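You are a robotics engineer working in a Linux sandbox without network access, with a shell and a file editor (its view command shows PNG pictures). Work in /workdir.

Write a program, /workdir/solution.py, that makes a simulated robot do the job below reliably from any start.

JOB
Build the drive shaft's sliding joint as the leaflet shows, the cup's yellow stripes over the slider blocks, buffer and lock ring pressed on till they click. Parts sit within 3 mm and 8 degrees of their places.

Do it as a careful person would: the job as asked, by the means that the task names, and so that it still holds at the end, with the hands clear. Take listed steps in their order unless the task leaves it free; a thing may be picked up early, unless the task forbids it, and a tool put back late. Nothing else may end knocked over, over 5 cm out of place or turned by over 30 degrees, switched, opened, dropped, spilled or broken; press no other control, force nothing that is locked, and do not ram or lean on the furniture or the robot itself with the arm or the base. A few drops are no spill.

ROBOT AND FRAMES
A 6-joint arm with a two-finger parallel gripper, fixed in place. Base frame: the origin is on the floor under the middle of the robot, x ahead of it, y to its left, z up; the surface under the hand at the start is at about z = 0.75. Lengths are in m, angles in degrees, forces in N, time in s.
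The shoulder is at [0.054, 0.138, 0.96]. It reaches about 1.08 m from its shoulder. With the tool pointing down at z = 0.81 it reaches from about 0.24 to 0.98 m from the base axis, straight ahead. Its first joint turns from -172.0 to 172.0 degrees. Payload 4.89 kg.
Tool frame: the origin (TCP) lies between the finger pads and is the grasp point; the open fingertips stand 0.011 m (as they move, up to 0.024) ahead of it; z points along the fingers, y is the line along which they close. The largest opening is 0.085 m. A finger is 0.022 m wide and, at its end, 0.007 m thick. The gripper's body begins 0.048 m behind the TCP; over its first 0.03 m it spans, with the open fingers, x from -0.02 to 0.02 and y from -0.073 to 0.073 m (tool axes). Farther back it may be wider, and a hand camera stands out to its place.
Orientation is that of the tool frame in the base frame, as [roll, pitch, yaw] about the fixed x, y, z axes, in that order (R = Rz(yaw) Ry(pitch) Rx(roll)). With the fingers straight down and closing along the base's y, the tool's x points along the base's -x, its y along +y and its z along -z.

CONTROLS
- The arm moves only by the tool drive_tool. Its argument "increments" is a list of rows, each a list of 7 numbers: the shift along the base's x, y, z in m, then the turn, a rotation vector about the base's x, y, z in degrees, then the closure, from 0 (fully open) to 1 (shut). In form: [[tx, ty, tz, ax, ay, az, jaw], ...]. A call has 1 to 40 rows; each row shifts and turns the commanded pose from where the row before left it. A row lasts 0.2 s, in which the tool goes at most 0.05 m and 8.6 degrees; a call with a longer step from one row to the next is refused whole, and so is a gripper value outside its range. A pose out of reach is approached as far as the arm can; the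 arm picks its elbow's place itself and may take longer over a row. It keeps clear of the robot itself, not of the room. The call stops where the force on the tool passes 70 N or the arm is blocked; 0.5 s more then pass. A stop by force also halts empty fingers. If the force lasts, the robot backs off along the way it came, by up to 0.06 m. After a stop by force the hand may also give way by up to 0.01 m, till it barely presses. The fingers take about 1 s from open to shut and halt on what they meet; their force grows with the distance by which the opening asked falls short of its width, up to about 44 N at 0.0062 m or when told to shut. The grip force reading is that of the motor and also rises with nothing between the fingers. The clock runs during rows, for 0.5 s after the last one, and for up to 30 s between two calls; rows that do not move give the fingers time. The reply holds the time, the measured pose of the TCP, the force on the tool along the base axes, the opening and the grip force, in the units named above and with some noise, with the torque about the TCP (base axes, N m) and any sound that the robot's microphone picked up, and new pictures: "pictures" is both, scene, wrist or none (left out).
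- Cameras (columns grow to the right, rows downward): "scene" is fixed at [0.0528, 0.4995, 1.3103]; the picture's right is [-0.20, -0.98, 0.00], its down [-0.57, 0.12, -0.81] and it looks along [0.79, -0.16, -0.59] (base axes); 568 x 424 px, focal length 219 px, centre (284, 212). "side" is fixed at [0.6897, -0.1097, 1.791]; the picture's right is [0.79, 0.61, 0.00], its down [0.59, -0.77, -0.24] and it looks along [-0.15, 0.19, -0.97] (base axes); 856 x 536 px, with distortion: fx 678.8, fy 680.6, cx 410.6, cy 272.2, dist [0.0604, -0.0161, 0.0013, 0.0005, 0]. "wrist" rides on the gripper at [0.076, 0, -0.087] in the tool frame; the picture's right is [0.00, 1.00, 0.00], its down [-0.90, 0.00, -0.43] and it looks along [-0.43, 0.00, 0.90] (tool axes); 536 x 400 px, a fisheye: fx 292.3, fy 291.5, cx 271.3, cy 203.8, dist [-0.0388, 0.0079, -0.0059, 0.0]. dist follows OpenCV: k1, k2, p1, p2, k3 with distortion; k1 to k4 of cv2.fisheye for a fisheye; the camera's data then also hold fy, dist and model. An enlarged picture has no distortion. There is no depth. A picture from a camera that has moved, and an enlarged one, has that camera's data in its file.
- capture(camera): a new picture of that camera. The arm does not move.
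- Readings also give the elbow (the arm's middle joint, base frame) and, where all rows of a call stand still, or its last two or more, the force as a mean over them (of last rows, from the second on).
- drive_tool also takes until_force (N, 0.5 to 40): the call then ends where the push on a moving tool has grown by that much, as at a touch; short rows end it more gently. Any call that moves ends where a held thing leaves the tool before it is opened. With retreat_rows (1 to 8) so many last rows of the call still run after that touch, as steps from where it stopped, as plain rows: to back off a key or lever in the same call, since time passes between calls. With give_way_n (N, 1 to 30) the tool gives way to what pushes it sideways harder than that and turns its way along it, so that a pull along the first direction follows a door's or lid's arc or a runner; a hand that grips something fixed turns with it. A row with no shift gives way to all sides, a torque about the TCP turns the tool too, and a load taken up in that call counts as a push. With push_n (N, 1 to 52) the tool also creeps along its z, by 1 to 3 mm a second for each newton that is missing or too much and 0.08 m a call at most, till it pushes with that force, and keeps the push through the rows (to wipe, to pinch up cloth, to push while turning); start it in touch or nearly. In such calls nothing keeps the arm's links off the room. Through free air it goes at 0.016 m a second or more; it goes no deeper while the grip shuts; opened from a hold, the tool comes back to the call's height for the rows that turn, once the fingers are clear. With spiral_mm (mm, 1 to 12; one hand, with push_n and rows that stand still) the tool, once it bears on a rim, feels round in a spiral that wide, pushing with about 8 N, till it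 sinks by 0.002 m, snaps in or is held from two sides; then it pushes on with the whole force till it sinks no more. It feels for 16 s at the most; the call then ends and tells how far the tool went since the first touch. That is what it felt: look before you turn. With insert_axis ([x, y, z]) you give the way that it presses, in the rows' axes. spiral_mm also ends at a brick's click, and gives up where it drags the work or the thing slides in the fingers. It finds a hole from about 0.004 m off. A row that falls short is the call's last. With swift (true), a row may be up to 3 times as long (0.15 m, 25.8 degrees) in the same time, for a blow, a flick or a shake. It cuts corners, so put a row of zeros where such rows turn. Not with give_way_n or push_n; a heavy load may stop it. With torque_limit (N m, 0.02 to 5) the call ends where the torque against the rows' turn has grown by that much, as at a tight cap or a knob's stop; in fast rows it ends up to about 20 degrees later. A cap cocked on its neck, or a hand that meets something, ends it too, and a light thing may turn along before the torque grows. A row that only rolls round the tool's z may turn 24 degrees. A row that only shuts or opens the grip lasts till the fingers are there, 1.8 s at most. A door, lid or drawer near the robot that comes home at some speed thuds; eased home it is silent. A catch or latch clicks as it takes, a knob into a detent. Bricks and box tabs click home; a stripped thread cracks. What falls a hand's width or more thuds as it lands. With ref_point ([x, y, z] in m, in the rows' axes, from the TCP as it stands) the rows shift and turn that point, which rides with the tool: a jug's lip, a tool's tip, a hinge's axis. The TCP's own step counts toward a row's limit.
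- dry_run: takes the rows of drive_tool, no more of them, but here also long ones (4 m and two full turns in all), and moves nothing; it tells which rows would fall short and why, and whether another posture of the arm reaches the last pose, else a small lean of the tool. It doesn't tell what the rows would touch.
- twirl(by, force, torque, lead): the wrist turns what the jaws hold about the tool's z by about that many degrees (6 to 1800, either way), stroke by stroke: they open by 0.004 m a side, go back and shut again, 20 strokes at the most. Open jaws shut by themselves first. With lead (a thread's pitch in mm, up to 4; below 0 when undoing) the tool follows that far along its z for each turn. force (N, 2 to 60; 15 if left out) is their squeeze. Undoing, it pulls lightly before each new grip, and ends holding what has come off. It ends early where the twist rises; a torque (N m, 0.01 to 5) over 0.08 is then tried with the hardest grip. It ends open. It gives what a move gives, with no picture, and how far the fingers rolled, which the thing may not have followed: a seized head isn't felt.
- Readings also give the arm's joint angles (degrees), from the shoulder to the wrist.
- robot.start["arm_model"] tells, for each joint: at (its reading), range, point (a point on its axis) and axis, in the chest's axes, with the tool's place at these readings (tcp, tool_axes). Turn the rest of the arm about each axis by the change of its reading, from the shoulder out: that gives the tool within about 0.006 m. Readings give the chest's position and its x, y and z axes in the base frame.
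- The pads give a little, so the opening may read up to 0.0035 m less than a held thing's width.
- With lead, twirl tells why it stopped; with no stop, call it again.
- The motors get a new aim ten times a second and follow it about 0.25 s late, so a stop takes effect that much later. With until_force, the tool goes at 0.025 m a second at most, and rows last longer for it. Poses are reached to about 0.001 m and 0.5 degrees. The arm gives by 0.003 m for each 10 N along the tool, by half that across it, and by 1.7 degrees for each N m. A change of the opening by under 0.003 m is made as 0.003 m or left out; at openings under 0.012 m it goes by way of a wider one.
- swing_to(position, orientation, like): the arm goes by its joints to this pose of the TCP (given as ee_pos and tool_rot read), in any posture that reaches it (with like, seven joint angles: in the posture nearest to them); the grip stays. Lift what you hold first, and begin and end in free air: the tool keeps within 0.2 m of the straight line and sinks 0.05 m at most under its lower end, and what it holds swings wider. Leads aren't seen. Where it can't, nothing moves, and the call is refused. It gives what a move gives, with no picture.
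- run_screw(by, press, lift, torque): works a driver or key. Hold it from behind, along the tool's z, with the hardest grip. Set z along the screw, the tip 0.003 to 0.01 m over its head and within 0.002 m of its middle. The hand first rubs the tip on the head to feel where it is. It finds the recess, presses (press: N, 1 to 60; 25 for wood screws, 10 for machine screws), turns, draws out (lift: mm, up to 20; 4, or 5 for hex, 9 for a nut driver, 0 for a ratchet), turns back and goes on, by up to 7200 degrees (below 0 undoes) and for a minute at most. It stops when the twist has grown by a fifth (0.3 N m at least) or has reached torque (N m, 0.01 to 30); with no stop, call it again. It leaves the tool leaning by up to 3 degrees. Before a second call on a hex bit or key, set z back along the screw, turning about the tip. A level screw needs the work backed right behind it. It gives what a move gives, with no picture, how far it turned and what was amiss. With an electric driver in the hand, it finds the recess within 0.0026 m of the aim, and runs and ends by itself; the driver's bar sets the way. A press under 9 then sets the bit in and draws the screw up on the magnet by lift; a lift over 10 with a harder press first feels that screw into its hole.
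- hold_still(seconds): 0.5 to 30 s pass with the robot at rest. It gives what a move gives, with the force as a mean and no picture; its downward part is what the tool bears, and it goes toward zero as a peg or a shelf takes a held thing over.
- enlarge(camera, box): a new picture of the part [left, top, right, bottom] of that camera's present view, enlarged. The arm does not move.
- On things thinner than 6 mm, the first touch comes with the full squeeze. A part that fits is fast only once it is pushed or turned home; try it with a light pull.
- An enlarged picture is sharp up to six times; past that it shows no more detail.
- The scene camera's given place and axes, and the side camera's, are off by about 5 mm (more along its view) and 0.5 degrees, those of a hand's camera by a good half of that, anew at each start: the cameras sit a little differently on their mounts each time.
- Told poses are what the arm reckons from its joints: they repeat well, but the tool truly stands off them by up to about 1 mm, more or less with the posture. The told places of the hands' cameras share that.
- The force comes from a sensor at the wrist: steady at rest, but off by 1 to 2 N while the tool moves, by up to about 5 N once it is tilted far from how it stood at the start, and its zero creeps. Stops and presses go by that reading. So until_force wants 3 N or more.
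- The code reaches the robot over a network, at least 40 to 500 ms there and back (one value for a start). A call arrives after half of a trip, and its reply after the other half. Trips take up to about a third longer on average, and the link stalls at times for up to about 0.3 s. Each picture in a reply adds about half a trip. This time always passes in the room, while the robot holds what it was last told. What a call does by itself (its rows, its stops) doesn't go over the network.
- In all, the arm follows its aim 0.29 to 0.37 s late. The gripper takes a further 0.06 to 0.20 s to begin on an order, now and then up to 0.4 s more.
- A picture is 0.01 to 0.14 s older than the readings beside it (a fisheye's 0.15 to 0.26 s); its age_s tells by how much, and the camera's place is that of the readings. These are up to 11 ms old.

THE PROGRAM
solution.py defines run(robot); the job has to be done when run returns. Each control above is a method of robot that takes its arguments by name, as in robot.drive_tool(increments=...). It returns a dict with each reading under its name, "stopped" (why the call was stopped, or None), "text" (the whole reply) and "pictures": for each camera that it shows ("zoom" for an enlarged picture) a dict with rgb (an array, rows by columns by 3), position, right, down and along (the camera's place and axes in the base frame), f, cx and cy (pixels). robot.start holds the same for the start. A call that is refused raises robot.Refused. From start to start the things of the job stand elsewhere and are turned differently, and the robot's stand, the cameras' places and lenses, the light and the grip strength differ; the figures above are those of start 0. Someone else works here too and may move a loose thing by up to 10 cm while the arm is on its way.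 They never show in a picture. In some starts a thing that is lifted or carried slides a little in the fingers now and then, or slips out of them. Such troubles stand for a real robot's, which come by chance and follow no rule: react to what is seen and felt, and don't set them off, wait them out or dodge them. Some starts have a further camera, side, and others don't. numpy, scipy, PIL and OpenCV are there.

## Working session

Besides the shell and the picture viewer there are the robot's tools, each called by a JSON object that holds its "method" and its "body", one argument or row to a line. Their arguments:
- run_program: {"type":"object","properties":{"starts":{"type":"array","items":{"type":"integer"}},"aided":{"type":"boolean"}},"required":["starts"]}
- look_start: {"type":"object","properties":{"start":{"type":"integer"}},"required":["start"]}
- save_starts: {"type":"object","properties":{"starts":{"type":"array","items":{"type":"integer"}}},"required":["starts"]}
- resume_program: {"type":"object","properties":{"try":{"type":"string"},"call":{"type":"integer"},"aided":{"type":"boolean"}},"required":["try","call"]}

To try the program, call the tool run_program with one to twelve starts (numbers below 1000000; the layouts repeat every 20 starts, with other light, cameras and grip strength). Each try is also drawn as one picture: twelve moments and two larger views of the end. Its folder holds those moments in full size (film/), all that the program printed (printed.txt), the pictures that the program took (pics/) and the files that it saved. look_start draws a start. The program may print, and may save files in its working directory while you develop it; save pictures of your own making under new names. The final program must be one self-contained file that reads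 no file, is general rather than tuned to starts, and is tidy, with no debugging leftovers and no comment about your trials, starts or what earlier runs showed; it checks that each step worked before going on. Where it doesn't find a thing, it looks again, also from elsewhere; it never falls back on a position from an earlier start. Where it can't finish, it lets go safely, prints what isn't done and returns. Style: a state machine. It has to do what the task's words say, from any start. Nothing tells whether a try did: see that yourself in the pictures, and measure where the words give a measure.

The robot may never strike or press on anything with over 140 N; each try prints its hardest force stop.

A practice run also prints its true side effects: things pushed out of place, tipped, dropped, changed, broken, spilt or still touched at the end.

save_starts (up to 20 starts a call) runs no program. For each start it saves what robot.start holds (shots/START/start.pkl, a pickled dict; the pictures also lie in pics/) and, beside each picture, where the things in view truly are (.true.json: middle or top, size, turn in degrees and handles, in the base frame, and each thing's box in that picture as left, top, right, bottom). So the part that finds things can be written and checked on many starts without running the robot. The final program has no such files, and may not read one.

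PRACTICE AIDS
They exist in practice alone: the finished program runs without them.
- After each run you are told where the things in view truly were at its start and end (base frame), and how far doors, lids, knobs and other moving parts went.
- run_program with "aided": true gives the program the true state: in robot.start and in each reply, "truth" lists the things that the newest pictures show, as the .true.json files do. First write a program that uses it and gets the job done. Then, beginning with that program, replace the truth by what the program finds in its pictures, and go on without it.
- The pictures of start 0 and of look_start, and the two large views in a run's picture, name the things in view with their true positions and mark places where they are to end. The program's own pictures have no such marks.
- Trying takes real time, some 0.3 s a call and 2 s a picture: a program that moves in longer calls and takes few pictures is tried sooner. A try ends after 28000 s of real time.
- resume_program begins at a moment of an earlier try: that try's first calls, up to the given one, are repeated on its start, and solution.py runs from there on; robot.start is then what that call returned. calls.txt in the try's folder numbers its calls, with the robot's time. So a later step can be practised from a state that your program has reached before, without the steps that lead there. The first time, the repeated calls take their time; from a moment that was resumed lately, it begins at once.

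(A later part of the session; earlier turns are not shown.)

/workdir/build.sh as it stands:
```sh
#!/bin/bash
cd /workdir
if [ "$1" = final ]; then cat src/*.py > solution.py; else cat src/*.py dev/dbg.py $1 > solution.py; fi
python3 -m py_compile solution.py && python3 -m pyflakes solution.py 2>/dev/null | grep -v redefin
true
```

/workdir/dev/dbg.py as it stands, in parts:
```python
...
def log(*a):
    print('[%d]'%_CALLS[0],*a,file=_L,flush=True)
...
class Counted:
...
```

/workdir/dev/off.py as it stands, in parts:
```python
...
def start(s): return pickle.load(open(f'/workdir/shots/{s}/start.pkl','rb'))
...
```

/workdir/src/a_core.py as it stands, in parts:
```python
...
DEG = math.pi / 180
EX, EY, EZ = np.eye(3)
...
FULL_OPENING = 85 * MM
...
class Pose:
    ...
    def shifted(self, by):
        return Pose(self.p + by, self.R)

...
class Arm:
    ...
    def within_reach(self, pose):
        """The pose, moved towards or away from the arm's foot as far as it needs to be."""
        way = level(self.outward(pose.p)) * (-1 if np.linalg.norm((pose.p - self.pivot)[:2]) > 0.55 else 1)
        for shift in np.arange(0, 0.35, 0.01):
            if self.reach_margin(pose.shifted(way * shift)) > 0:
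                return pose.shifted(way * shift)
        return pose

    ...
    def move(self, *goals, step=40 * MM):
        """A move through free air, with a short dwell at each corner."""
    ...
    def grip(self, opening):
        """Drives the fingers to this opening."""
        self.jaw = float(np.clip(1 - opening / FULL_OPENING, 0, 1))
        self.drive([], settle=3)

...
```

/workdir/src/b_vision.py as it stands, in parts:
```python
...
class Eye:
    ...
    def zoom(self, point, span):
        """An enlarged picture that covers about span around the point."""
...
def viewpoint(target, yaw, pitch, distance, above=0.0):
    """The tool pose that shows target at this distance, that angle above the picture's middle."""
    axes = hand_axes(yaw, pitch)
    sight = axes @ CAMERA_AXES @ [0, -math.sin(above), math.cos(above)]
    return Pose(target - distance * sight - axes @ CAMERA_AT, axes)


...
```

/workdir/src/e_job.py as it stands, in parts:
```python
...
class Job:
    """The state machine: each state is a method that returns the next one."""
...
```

```bash
cd /workdir && sed -n 300,600p src/e_job.py; cat dev/dbg.py
```

```text
        self.todo.pop(0)
        self.setbacks = 0
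        return self.locate if self.todo else self.finish

    def recover(self):
        """Gets clear, puts back what is held, and takes the step up again."""
        if self.bench is None:
            self.back_off(EZ * 60 * MM)
            return self.find_fixture
        if self.held is not None and self.still_held():
            self.put_back()
        self.held = None
        self.back_off(EZ * 40 * MM)
        if self.part.pose is None:
            if self.sits(self.part):
                return self.check
            self.look_around(self.origin.p)
        return self.locate

    def give_up(self):
        try:
            if self.held is not None and self.still_held():
                self.put_back()
            self.back_off(EZ * 80 * MM)
        except (Setback, self.arm.robot.Refused):
            pass
        print(f"Stopped: {self.problem}. Not fitted: {', '.join(part.name for part in self.todo)}.")

    def finish(self):
        self.back_off(EZ * 60 * MM)
        print("The sliding joint is assembled.")

    # ---- looking

    def yaw(self, degrees=0):
        """A heading, given in the fixture's frame."""
        return heading(self.fixture.R[:, 0]) + degrees * DEG

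    def overlook(self, place):
        """An overview with the camera high above this place."""
        axes = hand_axes(self.yaw())
        camera = np.array([*place[:2], self.bench.table + 0.42])
        self.open_to(FULL_OPENING)
        self.travel(self.arm.within_reach(Pose(camera - axes @ CAMERA_AT, axes)))
        return Overview(self.eye.whole())

    def survey(self, shift=0.0):
        self.overviews = [self.overlook(self.fixture.out([x - shift / 2, way * (y + shift), 0]))
                          for x, way in [(-0.24, 1), (-0.06, -1), (0.12, 1)] for y in (-0.32, 0, 0.32)]
        self.bench.carve(self.overviews)
        for part in self.todo:
            if part.pose is not None:
                self.bench.account_for(part)

    def look_around(self, place):
        """Looks for the next part near a place where it was."""
        self.part.pose = None
        overview = self.overlook(place - 0.1 * self.fixture.R[:, 0])
        self.search(self.part, [overview])

    def search(self, part, overviews):
        """Looks closely at the likeliest places of a part till one of them proves right."""
        table = self.bench.table
        hints = [hint for overview in overviews
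                 for hint in overview.spot(part.mark, table, overview.view.camera.p + 0.1 * self.fixture.R[:, 0], 0.3)]
        ruled_out = [other.pose.out(other.shape.middle) for other in self.todo if other.pose is not None]
        looks = 0
        for _, place, _ in sorted(hints, key=lambda hint: -hint[0]):
            if looks == 5:
                break
            if (any(np.linalg.norm((place - other)[:2]) < 14 * MM for other in ruled_out)
                    or np.linalg.norm((place - self.fixture.p)[:2]) < 35 * MM):
                continue
            looks += 1
            ruled_out.append(place)
            self.travel(self.arm.within_reach(viewpoint(place, self.arm.outward(place), 0, 0.33, 4 * DEG)))
            if self.examine(part, part.rests(place, table), 16 * MM):
                return

    def examine(self, part, guesses, search, enough=0.5):
        """Fits a part on the bench in an enlarged picture. Tells whether it is there."""
        view = self.eye.zoom(guesses[0].out(part.shape.middle), part.shape.span + 2 * search + 10 * MM)
        pose, share = fit_pose([view], part.shape, guesses, ON_BENCH, search=search,
                               screens=[(Fingers(self.arm.opening), view.tool)])
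        if share < enough:
            return False
        part.seen(view, pose)
        self.bench.account_for(part)
        return True

    def confirm_unmoved(self):
        part, before = self.part, self.part.pose
        if not self.examine(part, [before], 4 * MM, 0.35) or np.linalg.norm(part.pose.p - before.p) > 2.5 * MM:
            raise Setback(f"the {part.name} has moved")
        part.pose = before

    def carried(self):
        return self.arm.pose @ self.held

    def measure_held(self, fresh=False):
        """Measures how the part sits in the fingers. Tells whether it has slid since the last look.

        fresh: its height and tilt are known; this look is the one that later ones are compared with.
        """
        part, shape = self.part, self.part.gripped_shape(self.arm.opening)
        view = self.eye.zoom(self.carried().out(shape.middle), shape.span + 20 * MM)
        guess, screens = view.tool @ self.held, [(Fingers(self.arm.opening), view.tool)]
        pose, share = fit_pose([view], shape, [guess], HELD_FAST, view.tool.R, 3 * MM, screens)
        shift = abs(np.dot(pose.p - guess.p, view.tool.R[:, 0]))
        slid = not fresh and (shift > 0.6 * MM or share < self.held_share - 0.2)
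        if slid:
            pads = view.tool.out(EZ * 15 * MM)
            guesses = [guess.turned(view.tool.R[:, 1] * k * DEG, pads) for k in (0, -6, 6, -12, 12, -20, 20)]
            loose = fit_pose([view], shape, guesses, HELD_LOOSELY, view.tool.R, 12 * MM, screens)
            if loose[1] > share + 0.03:
                pose, share = loose
        if share < 0.35:
            raise Setback(f"the {part.name} is not in the fingers")
        if isinstance(part, Cup):
            stripe = part.stripe(view, pose)
            if stripe is None:
                raise Setback("no stripe shows on the cup")
            pose = pose @ Pose(R=turn(EZ * stripe))
        if fresh or slid:
            self.held, self.held_share = view.tool.inverse() @ pose, share
            self.held.p[1] -= self.held.out(shape.middle)[1]
        return slid

    def still_held(self):
        try:
            self.measure_held()
        except Setback:
            return False
        return True

    def home_of(self, part):
        """The pose that a part is to have."""
        if part in self.seats:
            return Pose(self.axis + EZ * self.seats[part].home, self.fixture.R)
        offset = self.sides[part] * (SHAFT_RADIUS + 4.3 * MM) if part in self.sides else self.pin_offset
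        return self.fixture @ Pose([0, offset, HOLE_HEIGHT - 0.4 * MM], lying(math.pi / 2))

    def sits(self, part):
        """Looks at the assembly. Tells whether this part is in its place."""
        home = self.home_of(part)
        middle = home.out(part.shape.middle)
        self.open_to(FULL_OPENING)
        self.travel(viewpoint(self.fixture.out(EZ * max(0.12, middle[2] - self.bench.table)), self.yaw(), 20 * DEG, 0.2))
        view = self.eye.zoom(middle, max(part.shape.span + 25 * MM, 70 * MM))
        fitted = [(other.shape, self.home_of(other)) for other in self.parts if other not in self.todo]
        screens = [(SHAFT, self.fixture), (Fingers(self.arm.opening), view.tool), *fitted]
        if part in self.seats:
            spread = (0.5 * MM, 0.5 * MM, 2 * MM, 0.01, 0.01, 0.001)
        else:
            spread = (0.3 * MM, 2 * MM, 0.3 * MM, 0.01, 0.05, 0.02)
        pose, share = fit_pose([view], part.shape, [home], spread, self.fixture.R, 5 * MM, screens)
        if share < 0.4:
            return False
        if part.shape is CUP:
            self.axis = np.array([*pose.out(EZ * CUP.top)[:2], self.bench.table])
        if part in self.seats:
            self.bench.shaft_top = max(self.bench.shaft_top, self.seats[part].home + part.shape.top)
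        elif part.shape is PIN:
            self.pin_offset = self.fixture.into(pose.p)[1]
            return abs(self.pin_offset) < 4.5 * MM
        else:
            pin = fit_pose([view], PIN, [self.home_of(self.parts[1])], spread, self.fixture.R, 5 * MM,
                           [(SHAFT, self.fixture), (BLOCK, pose), *fitted[2:]])
            if self.sides[part] > 0 and pin[1] > 0.3:
                self.pin_offset = self.fixture.into(pin[0].p)[1]
        return np.linalg.norm(pose.p - home.p) < 2.2 * MM and angle_between(pose.R[:, 2], home.R[:, 2]) < 6 * DEG

    # ---- moving

    def open_to(self, opening):
        """Has the empty fingers take this opening during the next move."""
        self.arm.jaw = max(0.0, 1 - opening / FULL_OPENING)

    def best_grasp(self):
        """The grasp that is within reach and keeps the hand farthest from other things."""
        arm, part, bench = self.arm, self.part, self.bench
        heights = bench.heights(without=part)
        near, far = bench.widen(heights, 3 * MM), bench.widen(heights, 12 * MM)
        points = hand_points(part.width + FINGER_ROOM)

        def cost(grasp):
            margin = min(arm.reach_margin(grasp), arm.reach_margin(grasp.shifted(EZ * 40 * MM)))
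            return (1000 * (margin < 0) + 300 * bench.clash(near, grasp.out(points))
                    + 10 * bench.clash(far, grasp.out(points)) + 2 * angle_between(grasp.R[:, 2], -EZ)
                    + 0.3 * abs(wrap(hand_yaw(grasp.R) - arm.outward(grasp.p))))

        grasp = min(part.grasps(), key=cost)
        if cost(grasp) > 1000:
            raise Impasse(f"the {part.name} is out of reach")
        return grasp

    def travel(self, goal):
        """Goes up, across and down to the goal, no higher than the things on the way call for."""
        arm, bench = self.arm, self.bench
        heights = bench.widen(bench.heights(), 15 * MM)
        points = hand_points(max(arm.opening, FULL_OPENING * (1 - arm.jaw)))
        if self.held is not None:
            points = np.concatenate([points, self.held.out(self.part.shape.edges(EZ)[::3, 0])])
        hang = max(-(points @ pose.R[2]).min() for pose in (arm.aim, goal))
        for lift in np.arange(0.10, 0.31, 0.025):
            corners = [arm.within_reach(pose.shifted(EZ * max(0, bench.table + lift + hang - pose.p[2])))
                       for pose in (arm.aim, goal)]
            way = [corners[0], *arm.line(*corners, 15 * MM)]
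            if not bench.clash(heights, np.concatenate([pose.out(points) for pose in way])):
                break
        arm.move(*corners, goal)

    def upright_over(self, height):
        """The tool pose that holds the round part upright on the axis with its foot this high."""
        axes = hand_axes(self.yaw())
        axes = align(axes @ self.held.R[:, 2], EZ) @ axes
        if isinstance(self.part, Cup):
            axes = turn(EZ * wrap(self.yaw(90) - heading(axes @ self.held.R[:, 0]), math.pi)) @ axes
        return Pose(self.axis + EZ * height - axes @ self.held.p, axes)

    def touch_down(self, depth):
        """Feels down to a light touch. Gives the height of the TCP there."""
        if not self.arm.feel(-EZ * depth, 3, step=1 * MM):
            raise Setback("nothing was felt where the shaft should be")
        self.arm.rest()
        return self.arm.pose.p[2]

    def advance(self, way, distance, limit, unloaded=None):
        """Goes along a way, yielding sideways, till that far, a click or a push of limit newtons."""
        arm = self.arm
        self.unloaded = arm.rest() if unloaded is None else unloaded
        start, clicks = arm.pose.p, arm.clicks
        for _ in range(40):
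            left = distance - np.dot(arm.pose.p - start, way)
            load = arm.force - self.unloaded
            push = -np.dot(load, way)
            if left < 0.6 * MM or push > limit or arm.clicks > clicks:
                break
            if push < 1.5 and left > 3 * MM:
                arm.feel(way * left, min(limit, 5), step=2 * MM)
                arm.shift(way * MM * bool(arm.reply["stopped"]))
            else:
                aside = load + push * way
                step = np.clip(min((limit - push) / STIFFNESS + 0.5 * MM, left + push / STIFFNESS), MM, 3 * MM)
                arm.shift(way * step + 0.6 * aside / STIFFNESS * (np.linalg.norm(aside) > 2), step=2 * MM)

    def lower(self, point, floor, limit, unloaded=None):
        """Lowers a point of the tool frame towards floor. Gives the height that it got to."""
        self.advance(-EZ, self.arm.pose.out(point)[2] - self.bench.table - floor, limit, unloaded)
        return self.arm.pose.out(point)[2] - self.bench.table

    def unload(self):
        """Takes back the push with which the tool bears on something."""
        load = self.arm.force - self.unloaded
        if np.linalg.norm(load) > 2.5:
            self.arm.shift(0.8 * load / STIFFNESS, step=4 * MM)

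    def let_go(self, rise):
        if self.part.shape is not CUP:
            self.unload()
        self.arm.grip(self.part.width + 8 * MM)
        self.held = None
        self.arm.shift(EZ * rise, step=15 * MM)

    def back_off(self, by):
        self.arm.shift(self.arm.within_reach(self.arm.aim.shifted(by)).p - self.arm.aim.p, step=10 * MM)

    def put_back(self):
        """Sets the held part down where it was taken from."""
        arm, part = self.arm, self.part
        self.back_off(EZ * 10 * MM)
        goal = min(((self.origin @ Pose(R=turn(axis * angle))) @ self.held.inverse()
                    for axis, angle in [(EZ, 0), (EY, math.pi)]), key=lambda pose: (pose.R[2, 2] > -0.5, arm.reach_margin(pose) < 0))
        self.travel(goal.shifted(EZ * 12 * MM))
        self.advance(-EZ, 16 * MM, 4)
        self.let_go(50 * MM)
        part.pose = self.origin


def run(robot):
    Job(robot).run()

# ---- development tail
import pickle as _pk, time as _time, traceback as _tb
np.set_printoptions(precision=1,suppress=True,linewidth=220)
_L=open('log.txt','w'); _N=[0]; _J=[None]; _CALLS=[0]; _T=[None]
def log(*a):
    print('[%d]'%_CALLS[0],*a,file=_L,flush=True)
def overlay(view,items,name):
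    im=view.rgb.copy()
    for shape,pose,screens in items:
        e=visible_edges(view,shape,pose,screens)
        for u in view.project(pose.out(e[:,0]))-0.5: cv2.circle(im,(int(u[0]*16),int(u[1]*16)),16,(255,0,255),-1,cv2.LINE_AA,4)
    _N[0]+=1; fn='o%03d_%s'%(_N[0],name)
    cv2.imwrite(fn+'.jpg',im[...,::-1],[1,85]); return fn
def shape_name(s):
    s=getattr(s,'shape',s)
    return next((k for k,v in globals().items() if v is s),'x').lower()
def near_truth(name,p):
    c=[t for t in (_T[0] or []) if name in t['name'].split()[-1]]
    if not c: return ''
    t=min(c,key=lambda t:np.linalg.norm(np.array(t['centre'])-p))
    return 'err %s yaw %d tilt %d'%(np.round((p-np.array(t['centre']))*1000,1).tolist(),t['yaw'],t['tilt'])
_fit_pose=fit_pose
def fit_pose(views,shape,guesses,spread,axes=np.eye(3),search=0.0,screens=()):
    import sys
    pose,q=_fit_pose(views,shape,guesses,spread,axes,search,screens)
    who=sys._getframe(1).f_code.co_name; n=shape_name(shape)
    fn=overlay(views[0],[(shape,pose,screens)],n+'_'+who[:4])
    v=views[0]
    _pk.dump(dict(jpg=cv2.imencode('.jpg',v.rgb,[1,95])[1],view={k:((x.p,x.R) if isinstance(x,Pose) else x) for k,x in v.__dict__.items() if k not in('rgb','tone','steepness')},pose=(pose.p,pose.R),q=q,truth=_T[0],opening=_J[0].arm.opening),open(fn+'.pkl','wb'))
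    log(' fit',fn,'q %.2f'%q,'p',pose.out(shape.middle)*1000,'moved',(pose.p-guesses[0].p)@axes*1000,'rot',turn_vector(pose.R@guesses[0].R.T)@axes/DEG,near_truth(n,pose.out(shape.middle)))
    return pose,q
class Counted:
    def __init__(s,r): s._r=r
    def __getattr__(s,k):
        f=getattr(s._r,k)
        if not callable(f) or k=='Refused': return f
        def g(*a,**kw):
            import sys
            _CALLS[0]+=1
            r=f(*a,**kw)
            if 'truth' in r: _T[0]=r['truth']
            if k in('drive_tool','hold_still'):
                fr=sys._getframe(1); names=[]
                while fr and fr.f_code.co_name not in('run','w') and len(names)<5: names.append(fr.f_code.co_name); fr=fr.f_back
                extra=[l for l in r['text'].split('\n') if l.split(':')[0] not in('time_s','ee_pos','tool_rot','ft_force','torque','gripper_width','gripper_force','joint angles','elbow','chest position','chest axes','mean force',"joints allow a turn about the tool's z of")]
                j=_J[0]; p=np.array(r['ee_pos']); p=j.fixture.into(p) if j and j.fixture is not None else p
                log('  .','<'.join(n for n in names if n!='drive'),p*1000,r['tool_rot'],'F',np.array(r.get('mean force',r['ft_force'])),'w%.1f g%.0f'%(r['gripper_width']*1000,r['gripper_force']),('!! '+' | '.join(extra)[:110]) if extra else '')
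            return r
        return g
def _wrap(name):
    f=getattr(Job,name)
    def w(self):
        log('STATE',name,self.todo[0].name if self.todo else '','t%d'%self.arm.reply['time_s'],'cpu%d'%_time.process_time())
        try: return f(self)
        except Exception as e:
            log('TROUBLE',type(e).__name__,e)
            if not isinstance(e,(Setback,Impasse)): log(_tb.format_exc())
            raise
        finally:
            if name=='calibrate': log('F',self.fixture.p*1000,'%.2f'%(self.yaw()/DEG),'mount',self.eye.mount*1000)
            if name=='take_stock' and self.bench is not None: cv2.imwrite('map.png',np.clip(np.sqrt(self.bench.heights()/.27)*255,0,255).astype(np.uint8))
            if name in('check','close_up','hang_block') and _T[0] and self.fixture is not None:
                log('TRUTH',[(t['name'].split()[-1],np.round(self.fixture.into(t['centre'])*1000).astype(int).tolist(),t['yaw'],t['tilt']) for t in _T[0] if np.linalg.norm(self.fixture.into(t['centre'])[:2])<.04])
    setattr(Job,name,w)
for _n in STATES if 'STATES' in globals() else 'find_fixture calibrate take_stock locate pick seat_part press_home insert_pin hang_block close_up check recover give_up finish regrasp'.split():
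    if hasattr(Job,_n): _wrap(_n)
def run(robot):
    j=_J[0]=Job(Counted(robot)); j.run()
```

```bash
cd /workdir && cat dev/lg.sh dev/sum.py dev/slides.py dev/sub.py dev/off.py dev/mont.py; ls runs | tail -30; ls runs/025_start10 | head -50; nproc
```

```text
#!/bin/bash
# lg.sh run_start [from] [to] : short log; with from/to also the drive calls. run_start like 23_4
d=/workdir/runs/$(printf %03d ${1%_*})_start${1#*_}
if [ -n "$2" ]; then awk -F'[][]' -v a=$2 -v b=${3:-9999} '$2>=a && $2<=b' $d/log.txt | sed 's/the force on the tool changed by as much.*/FORCE/; s/  */ /g' | cut -c1-${W:-175}
else grep -v '  \. ' $d/log.txt | grep -v 'STATE locate' | sed 's/  */ /g' | cut -c1-${W:-175}; fi
# sum.py first [last] : one summary per run
import sys,glob,re
a=int(sys.argv[1]); b=int(sys.argv[2]) if len(sys.argv)>2 else 9999
for d in sorted(glob.glob('/workdir/runs/*/')):
    n=int(d.split('/')[-2].split('_')[0])
    if not a<=n<=b: continue
    try: L=open(d+'log.txt').read().split('\n')
    except OSError: print(d,'no log'); continue
    print('==',d.split('/')[-2],[l for l in L if 'STATE' in l][-1])
    for l in L:
        l=re.sub(' +',' ',l); m=re.search(r' q ([\d.]+)',l)
        if 'TROUBLE' in l or 'NOTE' in l or 'Error' in l: print('  ',l[:150])
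        elif m and '-v' in sys.argv and float(m[1])<0.6: print('  ',l[:150])
        elif '!!' in l and re.search('thud|heard|blocked|short|70|left the tool',l.split('!!')[1]) and 'snap' not in l and 'grip<pick' not in l and 'shift<press_home' not in l: print('  ',l.split('F [')[0][:60],l.split('!!')[1][:80])
exec(open('/workdir/dev/off.py').read())
import re
a=int(sys.argv[1]); b=int(sys.argv[2]) if len(sys.argv)>2 else 999
for d in sorted(glob.glob('/workdir/runs/*/')):
    if not a<=int(d.split('/')[-2][:3])<=b: continue
    last=None
    for f in sorted(glob.glob(d+'o*.pkl')):
        m=re.search(r'o(\d+)_(\w+)_(\w+)\.pkl',f)
        if m[3] not in('meas','gaug'): last=None; continue
        x=pickle.load(open(f,'rb'))
        if not x['truth']: continue
        c=[t for t in x['truth'] if m[2] in t['name'].split()[-1]]
        if not c: continue
        T=Pose(*x['view']['tool']); t=min(c,key=lambda t:np.linalg.norm(t['centre']-T.p)); p=T.into(t['centre'])*1000
        lean=angle_between(T.R[:,2],-EZ)/DEG
        if last is not None and (np.linalg.norm(p-last[0])>1.7 or abs(abs(t['tilt']-last[1])-abs(lean-last[2]))>2.5): print(d.split('/')[-2],m[1],m[2],np.round(last[0],1),'->',np.round(p,1),'tilt',last[1],t['tilt'],'hand lean %.0f %.0f'%(last[2],lean))
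        last=(p,t['tilt'],lean)
def sub(f,a,b):
    f='/workdir/src/'+f if '/' not in f else f
    s=open(f).read(); assert s.count(a)==1,(f,a,s.count(a)); open(f,'w').write(s.replace(a,b))
import pickle,json,glob,sys
src=''.join(open('/workdir/src/'+f).read() for f in sorted(__import__('os').listdir('/workdir/src')) if f.endswith('.py'))
exec(src)
np.set_printoptions(precision=2,suppress=True,linewidth=200)
def start(s): return pickle.load(open(f'/workdir/shots/{s}/start.pkl','rb'))
def things(s):
    T={}
    for f in glob.glob(f'/workdir/shots/{s}/pics/*.true.json'):
        for t in json.load(open(f))['things']: T[(t['name'],tuple(t['centre']))]=t
    return list(T.values())
def wrist(st):
    return View(st['pictures']['wrist'],Pose(st['ee_pos'],Rotation.from_euler('xyz',st['tool_rot'],degrees=True).as_matrix()))
def load(fn):
    d=pickle.load(open(fn,'rb')); v=View.__new__(View)
    for k,x in d['view'].items(): setattr(v,k,Pose(*x) if isinstance(x,tuple) and len(x)==2 and np.shape(x[1])==(3,3) else x)
    v.rgb=cv2.imdecode(d['jpg'],1); v.tone=cv2.GaussianBlur(16*np.sqrt(v.rgb.astype(np.float32)+4),(0,0),0.9)
    d['v']=v; d['P']=Pose(*d['pose']); return d
def draw(v,items,gamma=1.0,scale=1):
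    im=(255*(v.rgb/255.)**gamma).astype(np.uint8); im=cv2.resize(im,None,fx=scale,fy=scale,interpolation=cv2.INTER_CUBIC)
    for shape,pose,screens in items:
        e=visible_edges(v,shape,pose,screens)
        for u in v.project(pose.out(e[:,0]))*scale-0.5: cv2.circle(im,(int(u[0]*16),int(u[1]*16)),16,(255,0,255),-1,cv2.LINE_AA,4)
    return im[...,::-1].copy()
def truth(d,name,near=None):
    c=[t for t in d['truth'] if name in t['name'].split()[-1]]
    return min(c,key=lambda t:np.linalg.norm(np.array(t['centre'])-(d['P'].p if near is None else near)))
import sys
from PIL import Image, ImageDraw
# mont.py out cols [rot] [w=NNN] files...
out=sys.argv[1]; cols=int(sys.argv[2]); fs=sys.argv[3:]
rot=False; w=None
while fs[0]=='rot' or fs[0].startswith('w='):
    if fs[0]=='rot': rot=True
    else: w=int(fs[0][2:])
    fs=fs[1:]
ims=[Image.open(f).convert('RGB') for f in fs]
if rot: ims=[i.rotate(180) for i in ims]
if w: ims=[i.resize((w,int(i.size[1]*w/i.size[0])),Image.LANCZOS) for i in ims]
W=max(i.size[0] for i in ims);H=max(i.size[1] for i in ims)
m=Image.new('RGB',(W*cols,H*((len(ims)+cols-1)//cols)))
d=ImageDraw.Draw(m)
for j,i in enumerate(ims):
    m.paste(i,((j%cols)*W,(j//cols)*H)); d.text(((j%cols)*W+3,(j//cols)*H+2),'/'.join(fs[j].split('/')[-2:])[-40:],fill=(255,0,255))
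m.save(out)
009_start0
010_start0
011_start0
012_start0
013_start0
014_start0
015_start0
016_start0
017_start0
018_start0
019_start0
020_start0
021_start0
022_start0
023_start1
023_start2
023_start3
023_start4
024_start1
024_start4
024_start5
024_start6
024_start7
024_start8
025_start10
025_start11
025_start12
025_start7
025_start8
025_start9
calls.txt
film
film.png
log.txt
map.png
o001_plate_find.jpg
o001_plate_find.pkl
o002_boot_exam.jpg
o002_boot_exam.pkl
o003_pin_exam.jpg
o003_pin_exam.pkl
o004_block_exam.jpg
o004_block_exam.pkl
o005_block_exam.jpg
o005_block_exam.pkl
o006_buffer_exam.jpg
o006_buffer_exam.pkl
o007_cup_exam.jpg
o007_cup_exam.pkl
o008_band_exam.jpg
o008_band_exam.pkl
o009_bearing_exam.jpg
o009_bearing_exam.pkl
o010_ring_exam.jpg
o010_ring_exam.pkl
o011_ring_exam.jpg
o011_ring_exam.pkl
o012_boot_exam.jpg
o012_boot_exam.pkl
o013_boot_exam.jpg
o013_boot_exam.pkl
o014_boot_exam.jpg
o014_boot_exam.pkl
o015_boot_meas.jpg
o015_boot_meas.pkl
o016_boot_meas.jpg
o016_boot_meas.pkl
o017_boot_sits.jpg
o017_boot_sits.pkl
o018_pin_exam.jpg
o018_pin_exam.pkl
o019_pin_exam.jpg
o019_pin_exam.pkl
o020_pin_exam.jpg
o020_pin_exam.pkl
o021_pin_meas.jpg
o021_pin_meas.pkl
o022_pin_meas.jpg
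o022_pin_meas.pkl
o023_pin_sits.jpg
2
```

```bash
cd /workdir && ls start0 start0/pics; W=200 dev/lg.sh 25_10 225 290; ls *.png *.jpg 2>/dev/null | head -30
```

```text
start0:
pics

start0/pics:
000_scene.json
000_scene.png
000_side.json
000_side.png
000_wrist.json
000_wrist.png
[225] . feel<advance<lower<press_home [ 0.3 0.2 170.1] [-180.0, 0.2, -171.3] F [-0.1 0. 0.9] w0.0 g16 !! stopped in row 5: FORCE
[226] . shift<advance<lower<press_home [ 0.3 0.1 170.1] [-180.0, 0.3, -171.3] F [-0.3 0.1 2.9] w0.0 g29 
[227] . shift<advance<lower<press_home [ 0.3 -0. 169.9] [-180.0, 0.3, -171.3] F [-1.6 0.2 9.8] w0.0 g28 
[228] . shift<advance<lower<press_home [ 0.4 -0.1 169.7] [-180.0, 0.3, -171.3] F [-3.1 0.3 16.8] w0.0 g29 
[229] . shift<advance<lower<press_home [ 0.1 -0. 168.7] [-180.0, 0.3, -171.3] F [-3.9 0.5 21.5] w0.0 g29 !! heard: snap
[230] . shift<unload<press_home [ -0. -0. 168.9] [-179.9, 0.4, -171.3] F [ 2.3 -0.8 5.2] w0.0 g29 
[231] . shift<press_home [ -1.9 0.6 191.4] [-179.9, 0.3, -171.3] F [-0.1 -0.2 -0.5] w2.0 g0 !! stopped in row 3: the held thing left the tool; the commanded pose is now the measured one
[231] STATE check buffer t462 cpu18
[232] . move<travel<sits<check [-41.2 0.1 223.3] [-180.0, 20.1, -179.9] F [ 0.3 -0.1 0.1] w85.2 g0 
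[233] fit o045_buffer_sits q 0.95 p [579.5 79.7 889.7] moved [-0.6 -0.1 0.8] rot [ 0. -0.1 0. ] err [-0.5, -0.3, 0.7] yaw 174 tilt 0
[233] TRUTH [('boot', [0, 0, 80], -155.0, 0), ('pin', [0, 0, 121], 91.0, 11), ('block', [0, -16, 120], 90.0, 0), ('block', [0, 16, 120], -90.0, 0), ('buffer', [0, 0, 139], 174.0, 0)]
[233] STATE locate cup t466 cpu18
[233] STATE pick cup t466 cpu18
[234] . move<travel<pick [ 24.4 -143.5 109.9] [180.0, 0.2, 168.6] F [-0. 0.2 -0.3] w62.0 g0 
[235] fit o046_cup_exam q 0.88 p [604.7 -63.5 790.2] moved [ 0.3 0.3 -0.1] rot [ 0. -0. -8.5] err [-0.3, -0.5, 0.2] yaw 9 tilt 0
[236] . move<place<pick [ 24.8 -142.7 102.9] [-180.0, 0.3, 169.1] F [-0. -0.3 -0.4] w62.0 g0 
[237] . shift<place<pick [ 24.3 -143.7 102.9] [-180.0, 0.3, 169.1] F [-0.2 -0. -0.4] w62.0 g0 
[238] fit o047_cup_exam q 0.88 p [604.6 -63.7 790.2] moved [-0.2 -0.1 0. ] rot [ 0. 0. -0.] err [-0.4, -0.7, 0.2] yaw 9 tilt 0
[239] . feel<pick [ 25.1 -144. 51.2] [-180.0, 0.3, 169.1] F [ 0.3 0.2 -0.2] w62.0 g0 
[240] fit o048_cup_exam q 0.91 p [605.1 -63.9 790.2] moved [ 0.3 -0.4 0.1] rot [0. 0. 0.] err [0.1, -0.9, 0.2] yaw 9 tilt 0
[241] . grip<pick [ 25.1 -143.8 51.3] [179.9, 0.3, 169.1] F [0.2 0.8 0.1] w52.0 g36 
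[242] fit o049_cup_meas q 0.89 p [605. -64.1 790.2] moved [-0.4 -0.1 0. ] rot [-0. -0. 0.] err [1.0, -1.1, 0.2] yaw 9 tilt 0
[243] . move<pick [ 24.7 -144.2 90.7] [-180.0, 0.3, 169.1] F [-0.5 0.5 -6.7] w52.0 g37 
[243] STATE seat_part cup t484 cpu18
[244] . move<travel<seat_part [ -0.1 -0.1 208.8] [179.9, 0.7, -110.0] F [ 0.2 0.2 -7.2] w52.0 g37 
[245] fit o050_cup_meas q 0.94 p [580. 79.7 947.7] moved [ 0. -0.1 0. ] rot [-0. -0. 0.] err [0.0, -0.3, 0.7] yaw 89 tilt 1
[246] . move<place<seat_part [ 0.3 -0.2 200.7] [179.9, 0.7, -110.0] F [ 0.1 0.2 -6.6] w52.0 g37 
[247] . rest<advance<lower<seat_part [ 0.3 -0.2 200.7] [179.9, 0.7, -110.0] F [ 0. 0.1 -6.6] w52.0 g37 
[248] . feel<advance<lower<seat_part [ 0.1 0.5 174.6] [179.8, 0.8, -109.9] F [-0.1 -0.2 -6. ] w52.0 g37 !! stopped in row 16: FORCE
[249] . shift<advance<lower<seat_part [ 0.3 0.5 174.6] [179.6, 0.7, -109.9] F [-3. 0.8 -3.9] w52.0 g36 
[250] . shift<advance<lower<seat_part [ -0.4 -0.2 174.2] [179.8, 0.8, -109.9] F [-1.3 -1. 1.4] w52.0 g37 
[251] . shift<advance<lower<seat_part [ -0.6 -0.6 173.9] [179.8, 0.8, -109.8] F [-1.2 -1.9 4.5] w52.0 g36 
[252] . move<seat_part [ 0.3 -0.2 208.6] [179.9, 0.7, -110.0] F [-0.2 0.2 -7.1] w52.0 g37 
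[253] fit o051_cup_meas q 0.70 p [579.9 78.5 947.4] moved [1.2 0. 0. ] rot [-0. -0. -0.] err [-0.1, -0.5, 0.4] yaw 89 tilt 3
[253] fit o052_cup_meas q 0.95 p [580.3 79.4 947.3] moved [-1.2 -0. 0.2] rot [ 0.1 -2. 0. ] err [0.3, 0.4, 0.3] yaw 89 tilt 3
[254] . move<place<seat_part [ 0.5 -0.2 201. ] [179.8, -1.4, -109.9] F [ 0.2 0.4 -6.7] w52.0 g37 
[255] . rest<advance<lower<seat_part [ 0.5 -0.2 201. ] [179.8, -1.4, -109.9] F [ 0.2 0.4 -6.7] w52.0 g36 
[256] . feel<advance<lower<seat_part [ -0.1 0.4 174.8] [179.7, -1.4, -109.9] F [-1.7 0.3 -6.1] w52.0 g37 !! stopped in row 16: FORCE
[257] . shift<advance<lower<seat_part [ 0.1 0.2 174.7] [179.5, -1.3, -109.8] F [-2.9 0.9 -4.2] w52.0 g37 
[258] . shift<advance<lower<seat_part [ -0.3 -0.2 173.8] [179.7, -1.3, -109.8] F [-1.8 -0.4 1.1] w52.0 g37 
[259] . shift<advance<lower<seat_part [ -0.5 -0.6 173.4] [179.7, -1.3, -109.8] F [-1.4 -1.4 3.8] w52.0 g36 
[260] . move<seat_part [ 0.2 0.1 208.5] [179.8, -1.4, -109.9] F [-0.2 0.2 -6.6] w52.0 g36 
[261] fit o053_cup_meas q 0.62 p [579.5 78. 947.2] moved [1.4 0.1 0. ] rot [-0. -0. -0.] err [-0.5, -1.0, 0.2] yaw 89 tilt 3
[261] fit o054_cup_meas q 0.96 p [579.9 79. 947.2] moved [-1.5 -0. -0.1] rot [ 0.1 -2.6 0. ] err [-0.1, 0.0, 0.2] yaw 89 tilt 3
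[262] . move<place<seat_part [ 2.7 0.8 201.5] [179.7, -3.9, -109.9] F [-0.1 0.3 -6.5] w52.0 g37 
[263] . shift<place<seat_part [ 1.7 1.2 200.2] [179.7, -3.9, -109.9] F [-0.5 0.3 -6.6] w52.0 g36 
[264] . rest<advance<lower<seat_part [ 1.7 1.2 200.2] [179.7, -3.9, -109.9] F [-0.5 0.4 -6.6] w52.0 g37 
[265] . feel<advance<lower<seat_part [ 1.1 0.9 175. ] [179.5, -4.1, -110.0] F [-0.8 -0.1 -6.4] w52.0 g37 !! stopped in row 15: FORCE
[266] . shift<advance<lower<seat_part [ 1.1 0.8 175. ] [179.7, -4.2, -109.5] F [-3.5 0.7 -3.9] w52.0 g37 
[267] . shift<advance<lower<seat_part [ 0.9 1. 174.6] [179.9, -4.1, -109.6] F [-2.5 1. 2.9] w52.0 g37 
[268] . move<seat_part [ 1. 2. 208.1] [180.0, -4.1, -109.5] F [-0.5 0.4 -7. ] w52.0 g37 
[269] fit o055_cup_meas q 0.74 p [580.9 81.1 946.8] moved [-0.7 -0.1 -0. ] rot [0. 0. 0.] err [0.9, 0.1, -0.2] yaw 90 tilt 1
[269] fit o056_cup_meas q 0.95 p [580.7 80.6 946.8] moved [ 0.9 -0. 0. ] rot [0. 1.5 0. ] err [0.7, -0.4, -0.2] yaw 90 tilt 1
[270] . move<place<seat_part [ -0.3 1.2 200.7] [-180.0, -2.6, -109.5] F [ 0. 0.5 -6.9] w52.0 g37 
[271] . shift<place<seat_part [ -1.2 1.5 200.7] [-180.0, -2.6, -109.5] F [ 0. 0.4 -6.8] w52.0 g37 
[272] . shift<place<seat_part [ -1.7 0.5 200.9] [-180.0, -2.6, -109.5] F [-0. 0.4 -6.9] w52.0 g36 
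[273] . shift<place<seat_part [ -0.5 0.2 200.8] [-180.0, -2.6, -109.5] F [-0.4 0.3 -6.6] w52.0 g36 
[274] . rest<advance<lower<seat_part [ -0.5 0.2 200.8] [-180.0, -2.6, -109.5] F [-0.4 0.3 -6.6] w52.0 g36 
[275] . feel<advance<lower<seat_part [ -0. 0.5 175.3] [-179.9, -2.6, -109.5] F [ 0.4 0.8 -6.4] w52.0 g37 !! stopped in row 16: FORCE
[276] . shift<advance<lower<seat_part [ 0.1 0.5 175.3] [-179.9, -2.6, -109.5] F [-0.5 0.6 -4.3] w52.0 g37 
[277] . shift<advance<lower<seat_part [ 0.1 0.8 174.8] [-179.9, -2.6, -109.6] F [-1.1 1.6 2.9] w52.0 g37 
[278] . move<seat_part [ -0.1 0.7 208.5] [-180.0, -2.6, -109.5] F [-0.4 0.2 -6.8] w52.0 g36 
[279] fit o057_cup_meas q 0.90 p [579.6 79.4 947.2] moved [0.1 0. 0. ] rot [ 0. -0.1 0. ] err [0.6, -0.6, 0.2] yaw 89 tilt 1
[280] . move<place<seat_part [ 0.3 1.7 200.9] [-180.0, -2.6, -109.5] F [-0.4 0.2 -6.9] w52.0 g37 
[281] . rest<advance<lower<seat_part [ 0.2 1.7 200.9] [-180.0, -2.6, -109.5] F [-0.6 0.2 -6.8] w52.0 g37 
[282] . feel<advance<lower<seat_part [ -0.2 1.5 174.9] [-180.0, -2.6, -109.5] F [-0.2 0.2 -5.7] w52.0 g37 !! stopped in row 16: FORCE
[283] . shift<advance<lower<seat_part [ -0.2 1.5 174.8] [-180.0, -2.6, -109.5] F [-1. 0.5 -3.8] w52.0 g37 
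[284] . shift<advance<lower<seat_part [ -0.3 1.6 174.5] [-179.9, -2.7, -109.6] F [-1.1 0.9 2. ] w52.0 g37 
[285] . move<seat_part [ 0.8 1.4 208.2] [180.0, -2.6, -109.5] F [-0.5 0.5 -7. ] w52.0 g37 
[286] fit o058_cup_meas q 0.96 p [580.6 80.3 946.9] moved [-0.1 -0. 0. ] rot [ 0.1 -0. 0. ] err [0.6, -0.7, -0.1] yaw 89 tilt 1
[287] . move<place<seat_part [ 0.3 0.3 200.3] [180.0, -2.6, -109.5] F [-0.2 0.6 -6.7] w52.0 g37 
[288] . shift<place<seat_part [ 1. -1. 200.5] [180.0, -2.6, -109.5] F [-0.2 0.5 -6.7] w52.0 g37 
[289] . shift<place<seat_part [ 0.1 -0.5 200.3] [180.0, -2.6, -109.5] F [-0.2 0.5 -6.8] w52.0 g37 
[290] . rest<advance<lower<seat_part [ 0.1 -0.5 200.3] [180.0, -2.6, -109.5] F [-0.2 0.5 -6.8] w52.0 g37 
```

View /workdir/start0/pics/000_wrist.png

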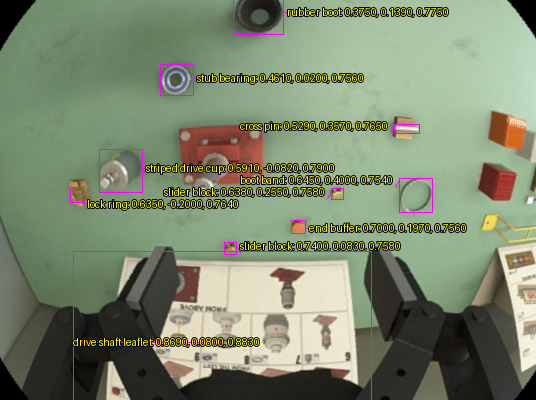

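```bash
cd /workdir && dev/lg.sh 25_12 | tail -50 | cut -c1-150; ls runs/025_start12/pics | tail -30
```

```text
[304] STATE pick cup t549 cpu20
[306] fit o060_cup_exam q 0.81 p [737.1 172.6 790.4] moved [ 0.2 -0.9 -0.1] rot [ -0. -0.1 -78. ] err [0.1, 0.6, 0.4] yaw -103 tilt 0
[310] fit o061_cup_exam q 0.85 p [737. 172.7 790.6] moved [-0.1 -0. 0.2] rot [-0. 0. -0.] err [0.0, 0.7, 0.6] yaw -103 tilt 0
[312] fit o062_cup_exam q 0.92 p [737.2 172.7 790.5] moved [0. 0.1 0.1] rot [-0. 0. -0.] err [0.2, 0.7, 0.5] yaw -103 tilt 0
[314] fit o063_cup_meas q 0.91 p [737.2 172.8 790.4] moved [-0.2 0.2 -0. ] rot [-0. 0. -0.] err [0.2, 0.8, 0.4] yaw -103 tilt 0
[315] STATE seat_part cup t565 cpu20
[316] TROUBLE Setback the arm was stopped: stopped in row 4: the held thing left the tool; the commanded pose is now the measured one
[316] STATE recover cup t566 cpu20
[317] fit o064_cup_meas q 0.06 p [735. 170.8 942.9] moved [ 3.6 -0.1 0. ] rot [ 0. 0. -0.] err [-15.0, 5.8, 152.9] yaw -102 tilt 0
[317] fit o065_cup_meas q 0.10 p [749.4 169.2 951.2] moved [-18.9 -11.8 -10.8] rot [ 0. -20.4 0. ] err [-0.6, 4.2, 161.2] yaw -102 tilt 0
[320] fit o066_cup_sits q 0.22 p [729.8 28.5 880.4] moved [-0.4 -1.6 -6.9] rot [-0.1 -0. 0. ] err [-20.2, -136.5, 90.4] yaw -102 tilt 0
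[324] fit o067_cup_exam q 0.84 p [749.9 165.4 790.4] moved [1.2 0. 0.1] rot [-0. 0. -0.] err [-0.1, 0.4, 0.4] yaw -102 tilt 0
[324] STATE pick cup t579 cpu21
[326] fit o068_cup_exam q 0.84 p [750. 165.3 790.5] moved [ 0.2 -0.2 0.1] rot [ 0. 0. 75.9] err [0.0, 0.3, 0.5] yaw -102 tilt 0
[330] fit o069_cup_exam q 0.86 p [750.2 165.5 790.5] moved [ 0.2 0.2 -0. ] rot [-0. 0. 0.] err [0.2, 0.5, 0.5] yaw -102 tilt 0
[332] fit o070_cup_exam q 0.89 p [749.9 165.7 790.4] moved [-0.2 0.4 -0.1] rot [-0. 0. 0.] err [-0.1, 0.7, 0.4] yaw -102 tilt 0
[334] fit o071_cup_meas q 0.92 p [749.9 165.8 790.5] moved [-0. 0.2 0. ] rot [-0. -0. 0.] err [-0.1, 0.8, 0.5] yaw -102 tilt 0
[334] TROUBLE Setback no stripe shows on the cup
[334] STATE recover cup t597 cpu22
[335] fit o072_cup_meas q 0.92 p [749.9 165.8 790.5] moved [0. 0.2 0. ] rot [-0. -0. 0.] err [-0.1, 0.8, 0.5] yaw -102 tilt 0
[338] fit o073_cup_sits q 0.20 p [729.7 26.9 880.9] moved [-0.6 -3.2 -6.4] rot [-0.1 0.2 -0. ] err [-21.3, -137.1, 90.9] yaw -100 tilt 0
[342] fit o074_cup_exam q 0.81 p [750.8 164.5 790.4] moved [1.1 0.3 0.1] rot [-0. -0. -0.] err [-0.2, 0.5, 0.4] yaw -100 tilt 0
[342] STATE pick cup t609 cpu22
[344] fit o075_cup_exam q 0.86 p [751.1 164.3 790.5] moved [ 0.3 -0.2 0.1] rot [ 0. 0. 76.2] err [0.1, 0.3, 0.5] yaw -100 tilt 0
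[350] fit o076_cup_exam q 0.85 p [750.8 164.5 790.6] moved [-0.3 0.2 0.1] rot [-0. 0. 0.] err [-0.2, 0.5, 0.6] yaw -100 tilt 0
[352] fit o077_cup_exam q 0.91 p [750.8 164.5 790.5] moved [-0.3 0.2 0. ] rot [-0. 0. 0.] err [-0.2, 0.5, 0.5] yaw -100 tilt 0
[354] fit o078_cup_meas q 0.91 p [750.8 164.6 790.5] moved [-0.1 0.1 -0. ] rot [-0. 0. -0.] err [-0.2, 0.6, 0.5] yaw -100 tilt 0
[355] STATE seat_part cup t633 cpu23
[357] fit o079_cup_meas q 0.94 p [729.5 29.8 945.8] moved [ 0. 0.2 -0. ] rot [-0. 0. 0.] err [-0.5, -0.2, 0.8] yaw -91 tilt 0
[365] fit o080_cup_meas q 0.68 p [729.4 28.7 947.1] moved [ 1.1 -0. 0. ] rot [ 0. -0. 0.] err [0.4, -0.3, 0.1] yaw -91 tilt 2
[365] fit o081_cup_meas q 0.92 p [729.7 29.4 947.2] moved [-0.9 0.1 -0.1] rot [-0. -1.8 -0. ] err [0.7, 0.4, 0.2] yaw -91 tilt 2
[373] fit o082_cup_meas q 0.55 p [728.4 28.5 946.8] moved [1.9 0. 0. ] rot [ 0. -0. 0.] err [-0.6, -0.5, 0.8] yaw -90 tilt 3
[373] fit o083_cup_meas q 0.94 p [729. 29.8 946.7] moved [-1.7 0.1 -0.1] rot [-0. -3.3 -0. ] err [0.0, 0.8, 0.7] yaw -90 tilt 3
[387] fit o084_cup_meas q 0.86 p [731. 30.3 946.8] moved [-0.5 0. -0. ] rot [-0. 0.1 -0. ] err [0.0, 0.3, -0.2] yaw -90 tilt 1
[399] fit o085_cup_meas q 0.72 p [729.3 29.3 947.4] moved [0.8 0.1 0. ] rot [ 0. -0. 0.] err [0.3, 0.3, 0.4] yaw -90 tilt 1
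[399] fit o086_cup_meas q 0.94 p [729.6 29.8 947.3] moved [-0.9 0.1 -0.1] rot [-0. -1.5 -0. ] err [0.6, 0.8, 0.3] yaw -90 tilt 1
[407] fit o087_cup_meas q 0.95 p [730.6 30.2 947.2] moved [0. 0.1 0. ] rot [0. 0. 0.] err [-0.4, 0.2, 0.2] yaw -90 tilt 0
[417] TROUBLE Setback the cup would not go on
[417] STATE recover cup t738 cpu24
[418] fit o088_cup_meas q 0.93 p [730.5 29.9 947.2] moved [0.2 0.1 0. ] rot [-0. -0.1 0. ] err [-0.5, 0.9, 0.2] yaw -90 tilt 0
[427] STATE pick cup t757 cpu24
[429] fit o089_cup_exam q 0.83 p [751.7 163.7 790.5] moved [ 0.6 -0.6 0. ] rot [-0. -0. 0.] err [-0.3, 0.7, 0.5] yaw -100 tilt 0
[431] fit o090_cup_exam q 0.85 p [751.7 163.6 790.4] moved [ 0.1 -0.1 -0.1] rot [-0. 0. 0.] err [-0.3, 0.6, 0.4] yaw -100 tilt 0
[433] fit o091_cup_exam q 0.94 p [751.9 163.7 790.6] moved [0.2 0.1 0.1] rot [-0. 0. -0.] err [-0.1, 0.7, 0.6] yaw -100 tilt 0
[435] fit o092_cup_meas q 0.91 p [751.9 163.6 790.5] moved [-0.1 0.2 -0. ] rot [-0. -0. -0.] err [-0.1, 0.6, 0.5] yaw -100 tilt 0
[436] STATE seat_part cup t769 cpu25
[437] TROUBLE Setback the arm was stopped: stopped in row 4: the held thing left the tool; the commanded pose is now the measured one
[437] STATE give_up cup t770 cpu25
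[438] fit o093_cup_meas q 0.05 p [750.9 163.1 944.1] moved [ 1. -0.1 0. ] rot [ 0. -0. 0.] err [-59.1, 17.1, 168.1] yaw -152 tilt 90
[438] fit o094_cup_meas q 0.10 p [764.1 160.8 952.2] moved [-19.4 -11.8 -10.6] rot [ 0. -20.3 0. ] err [-45.9, 14.8, 176.2] yaw -152 tilt 90
396_zoom.json
396_zoom.png
398_zoom.json
398_zoom.png
400_zoom.json
400_zoom.png
403_zoom.json
403_zoom.png
411_zoom.json
411_zoom.png
420_zoom.json
420_zoom.png
434_zoom.json
434_zoom.png
447_zoom.json
447_zoom.png
455_zoom.json
455_zoom.png
467_zoom.json
467_zoom.png
478_zoom.json
478_zoom.png
480_zoom.json
480_zoom.png
483_zoom.json
483_zoom.png
485_zoom.json
485_zoom.png
488_zoom.json
488_zoom.png
```

```bash
cd /workdir && ls runs/025_start12/film; tail -5 runs/025_start12/calls.txt; grep -rl leaflet runs/*/log.txt 2>/dev/null | head; ls runs | head -10; ls runs/001*/ runs/001*/pics | head -60
```

```text
00_0s.png
01_33s.png
02_61s.png
03_108s.png
04_142s.png
05_200s.png
06_250s.png
07_344s.png
08_429s.png
09_588s.png
10_689s.png
11_774s.png
435 767.3 s enlarge
436 769.4 s drive_tool
437 770.8 s drive_tool
438 770.9 s enlarge
439 774.2 s drive_tool
001_start0
003_start0
004_start0
005_start0
005_start9
006_start0
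007_start0
008_start0
009_start0
010_start0
runs/001_start0/:
calls.txt
film
film.png
pics
printed.txt
solution.py

runs/001_start0/pics:
000_scene.json
000_scene.png
000_side.json
000_side.png
000_wrist.json
000_wrist.png
001_zoom.json
001_zoom.png
002_zoom.json
002_zoom.png
003_zoom.json
003_zoom.png
004_zoom.json
004_zoom.png
```

```bash
cd /workdir && grep ' F ' runs/025_start12/log.txt | grep mount; grep ' F ' runs/025_start10/log.txt | grep mount
cat > dev/y1.py <<'EOF'

def run(robot):
    j=_J[0]=Job(Counted(robot)); arm=j.arm
    arm.grip(FULL_OPENING)
    r=robot.capture(camera='side') if 'side' in robot.start['pictures'] else robot.capture(camera='scene')
    r=robot.capture(camera='scene')
    T=[t for t in r['truth'] if 'cup' in t['name']]; log(T)
    p=np.array(T[0]['centre'])
    for yaw in (0,-60,-120,60,120):
        v=viewpoint(p,yaw*DEG,0*DEG,0.26,25*DEG)
        arm.move(arm.within_reach(v.shifted(EZ*0.1)))
        w=j.eye.zoom(p,0.12); cv2.imwrite('c%d.png'%yaw,w.rgb[...,::-1])
EOF
./build.sh dev/y1.py
```

```text
[32] F [730.2  30.  750.3] 0.23 mount [-0.9  1.  -0.6  3.8  2.9 -0.3]
[32] F [580.1  79.8 750.3] -0.08 mount [ 0.  -0.5  4.4  3.  -1.2  1.8]
```

{"method": "resume_program", "body": {
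  "try": "025_start12",
  "call": 439,
  "aided": true
}}

```text
start 12: the program crashed; ended at 774 s after 0 calls; force stops 0; side effects: none; picture: runs/026_start12/film.png
truly, at the start (base frame, m): rubber boot middle [0.546, 0.06, 0.775], turned 97.0 degrees; cross pin middle [0.68, 0.307, 0.765], turned -89.0 degrees; slider block middle [0.853, 0.292, 0.758], turned 75.0 degrees; slider block middle [0.816, 0.141, 0.758], turned -83.0 degrees; striped drive cup middle [0.737, 0.173, 0.79], turned -103.0 degrees; boot band middle [0.639, -0.028, 0.754], turned -85.0 degrees; stub bearing middle [0.859, 0.06, 0.756], turned -154.0 degrees; end buffer middle [0.861, 0.172, 0.756], turned 81.0 degrees; lock ring middle [0.785, -0.25, 0.764], turned -90.0 degrees
truly, at the end (base frame, m): rubber boot middle [0.73, 0.03, 0.83], turned 82.0 degrees; cross pin middle [0.73, 0.03, 0.871], turned 91.0 degrees; slider block middle [0.73, 0.014, 0.87], turned 91.0 degrees; slider block middle [0.73, 0.046, 0.87], turned 91.0 degrees; striped drive cup middle [0.824, 0.154, 0.776], turned -152.0 degrees; boot band middle [0.639, -0.028, 0.754], turned -85.0 degrees; stub bearing middle [0.859, 0.06, 0.756], turned -154.0 degrees; end buffer middle [0.73, 0.03, 0.889], turned 76.0 degrees; lock ring middle [0.785, -0.25, 0.764], turned -90.0 degrees; drive shaft leaflet middle [1.019, 0.03, 0.883], turned -90.0 degrees; red lens middle [0.755, 0.525, 0.776], turned -90.0 degrees
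Traceback (most recent call last):
  File "solution.py", line 1530, in run
    j=_J[0]=Job(Counted(robot)); arm=j.arm
            ~~~^^^^^^^^^^^^^^^^
  File "solution.py", line 911, in __init__
    self.eye = Eye(self.arm)
               ~~~^^^^^^^^^^
  File "solution.py", line 292, in __init__
    self.lens = arm.robot.start["pictures"]["wrist"]
                ~~~~~~~~~~~~~~~~~~~~~~~~~~~^^^^^^^^^
KeyError: 'wrist'
```

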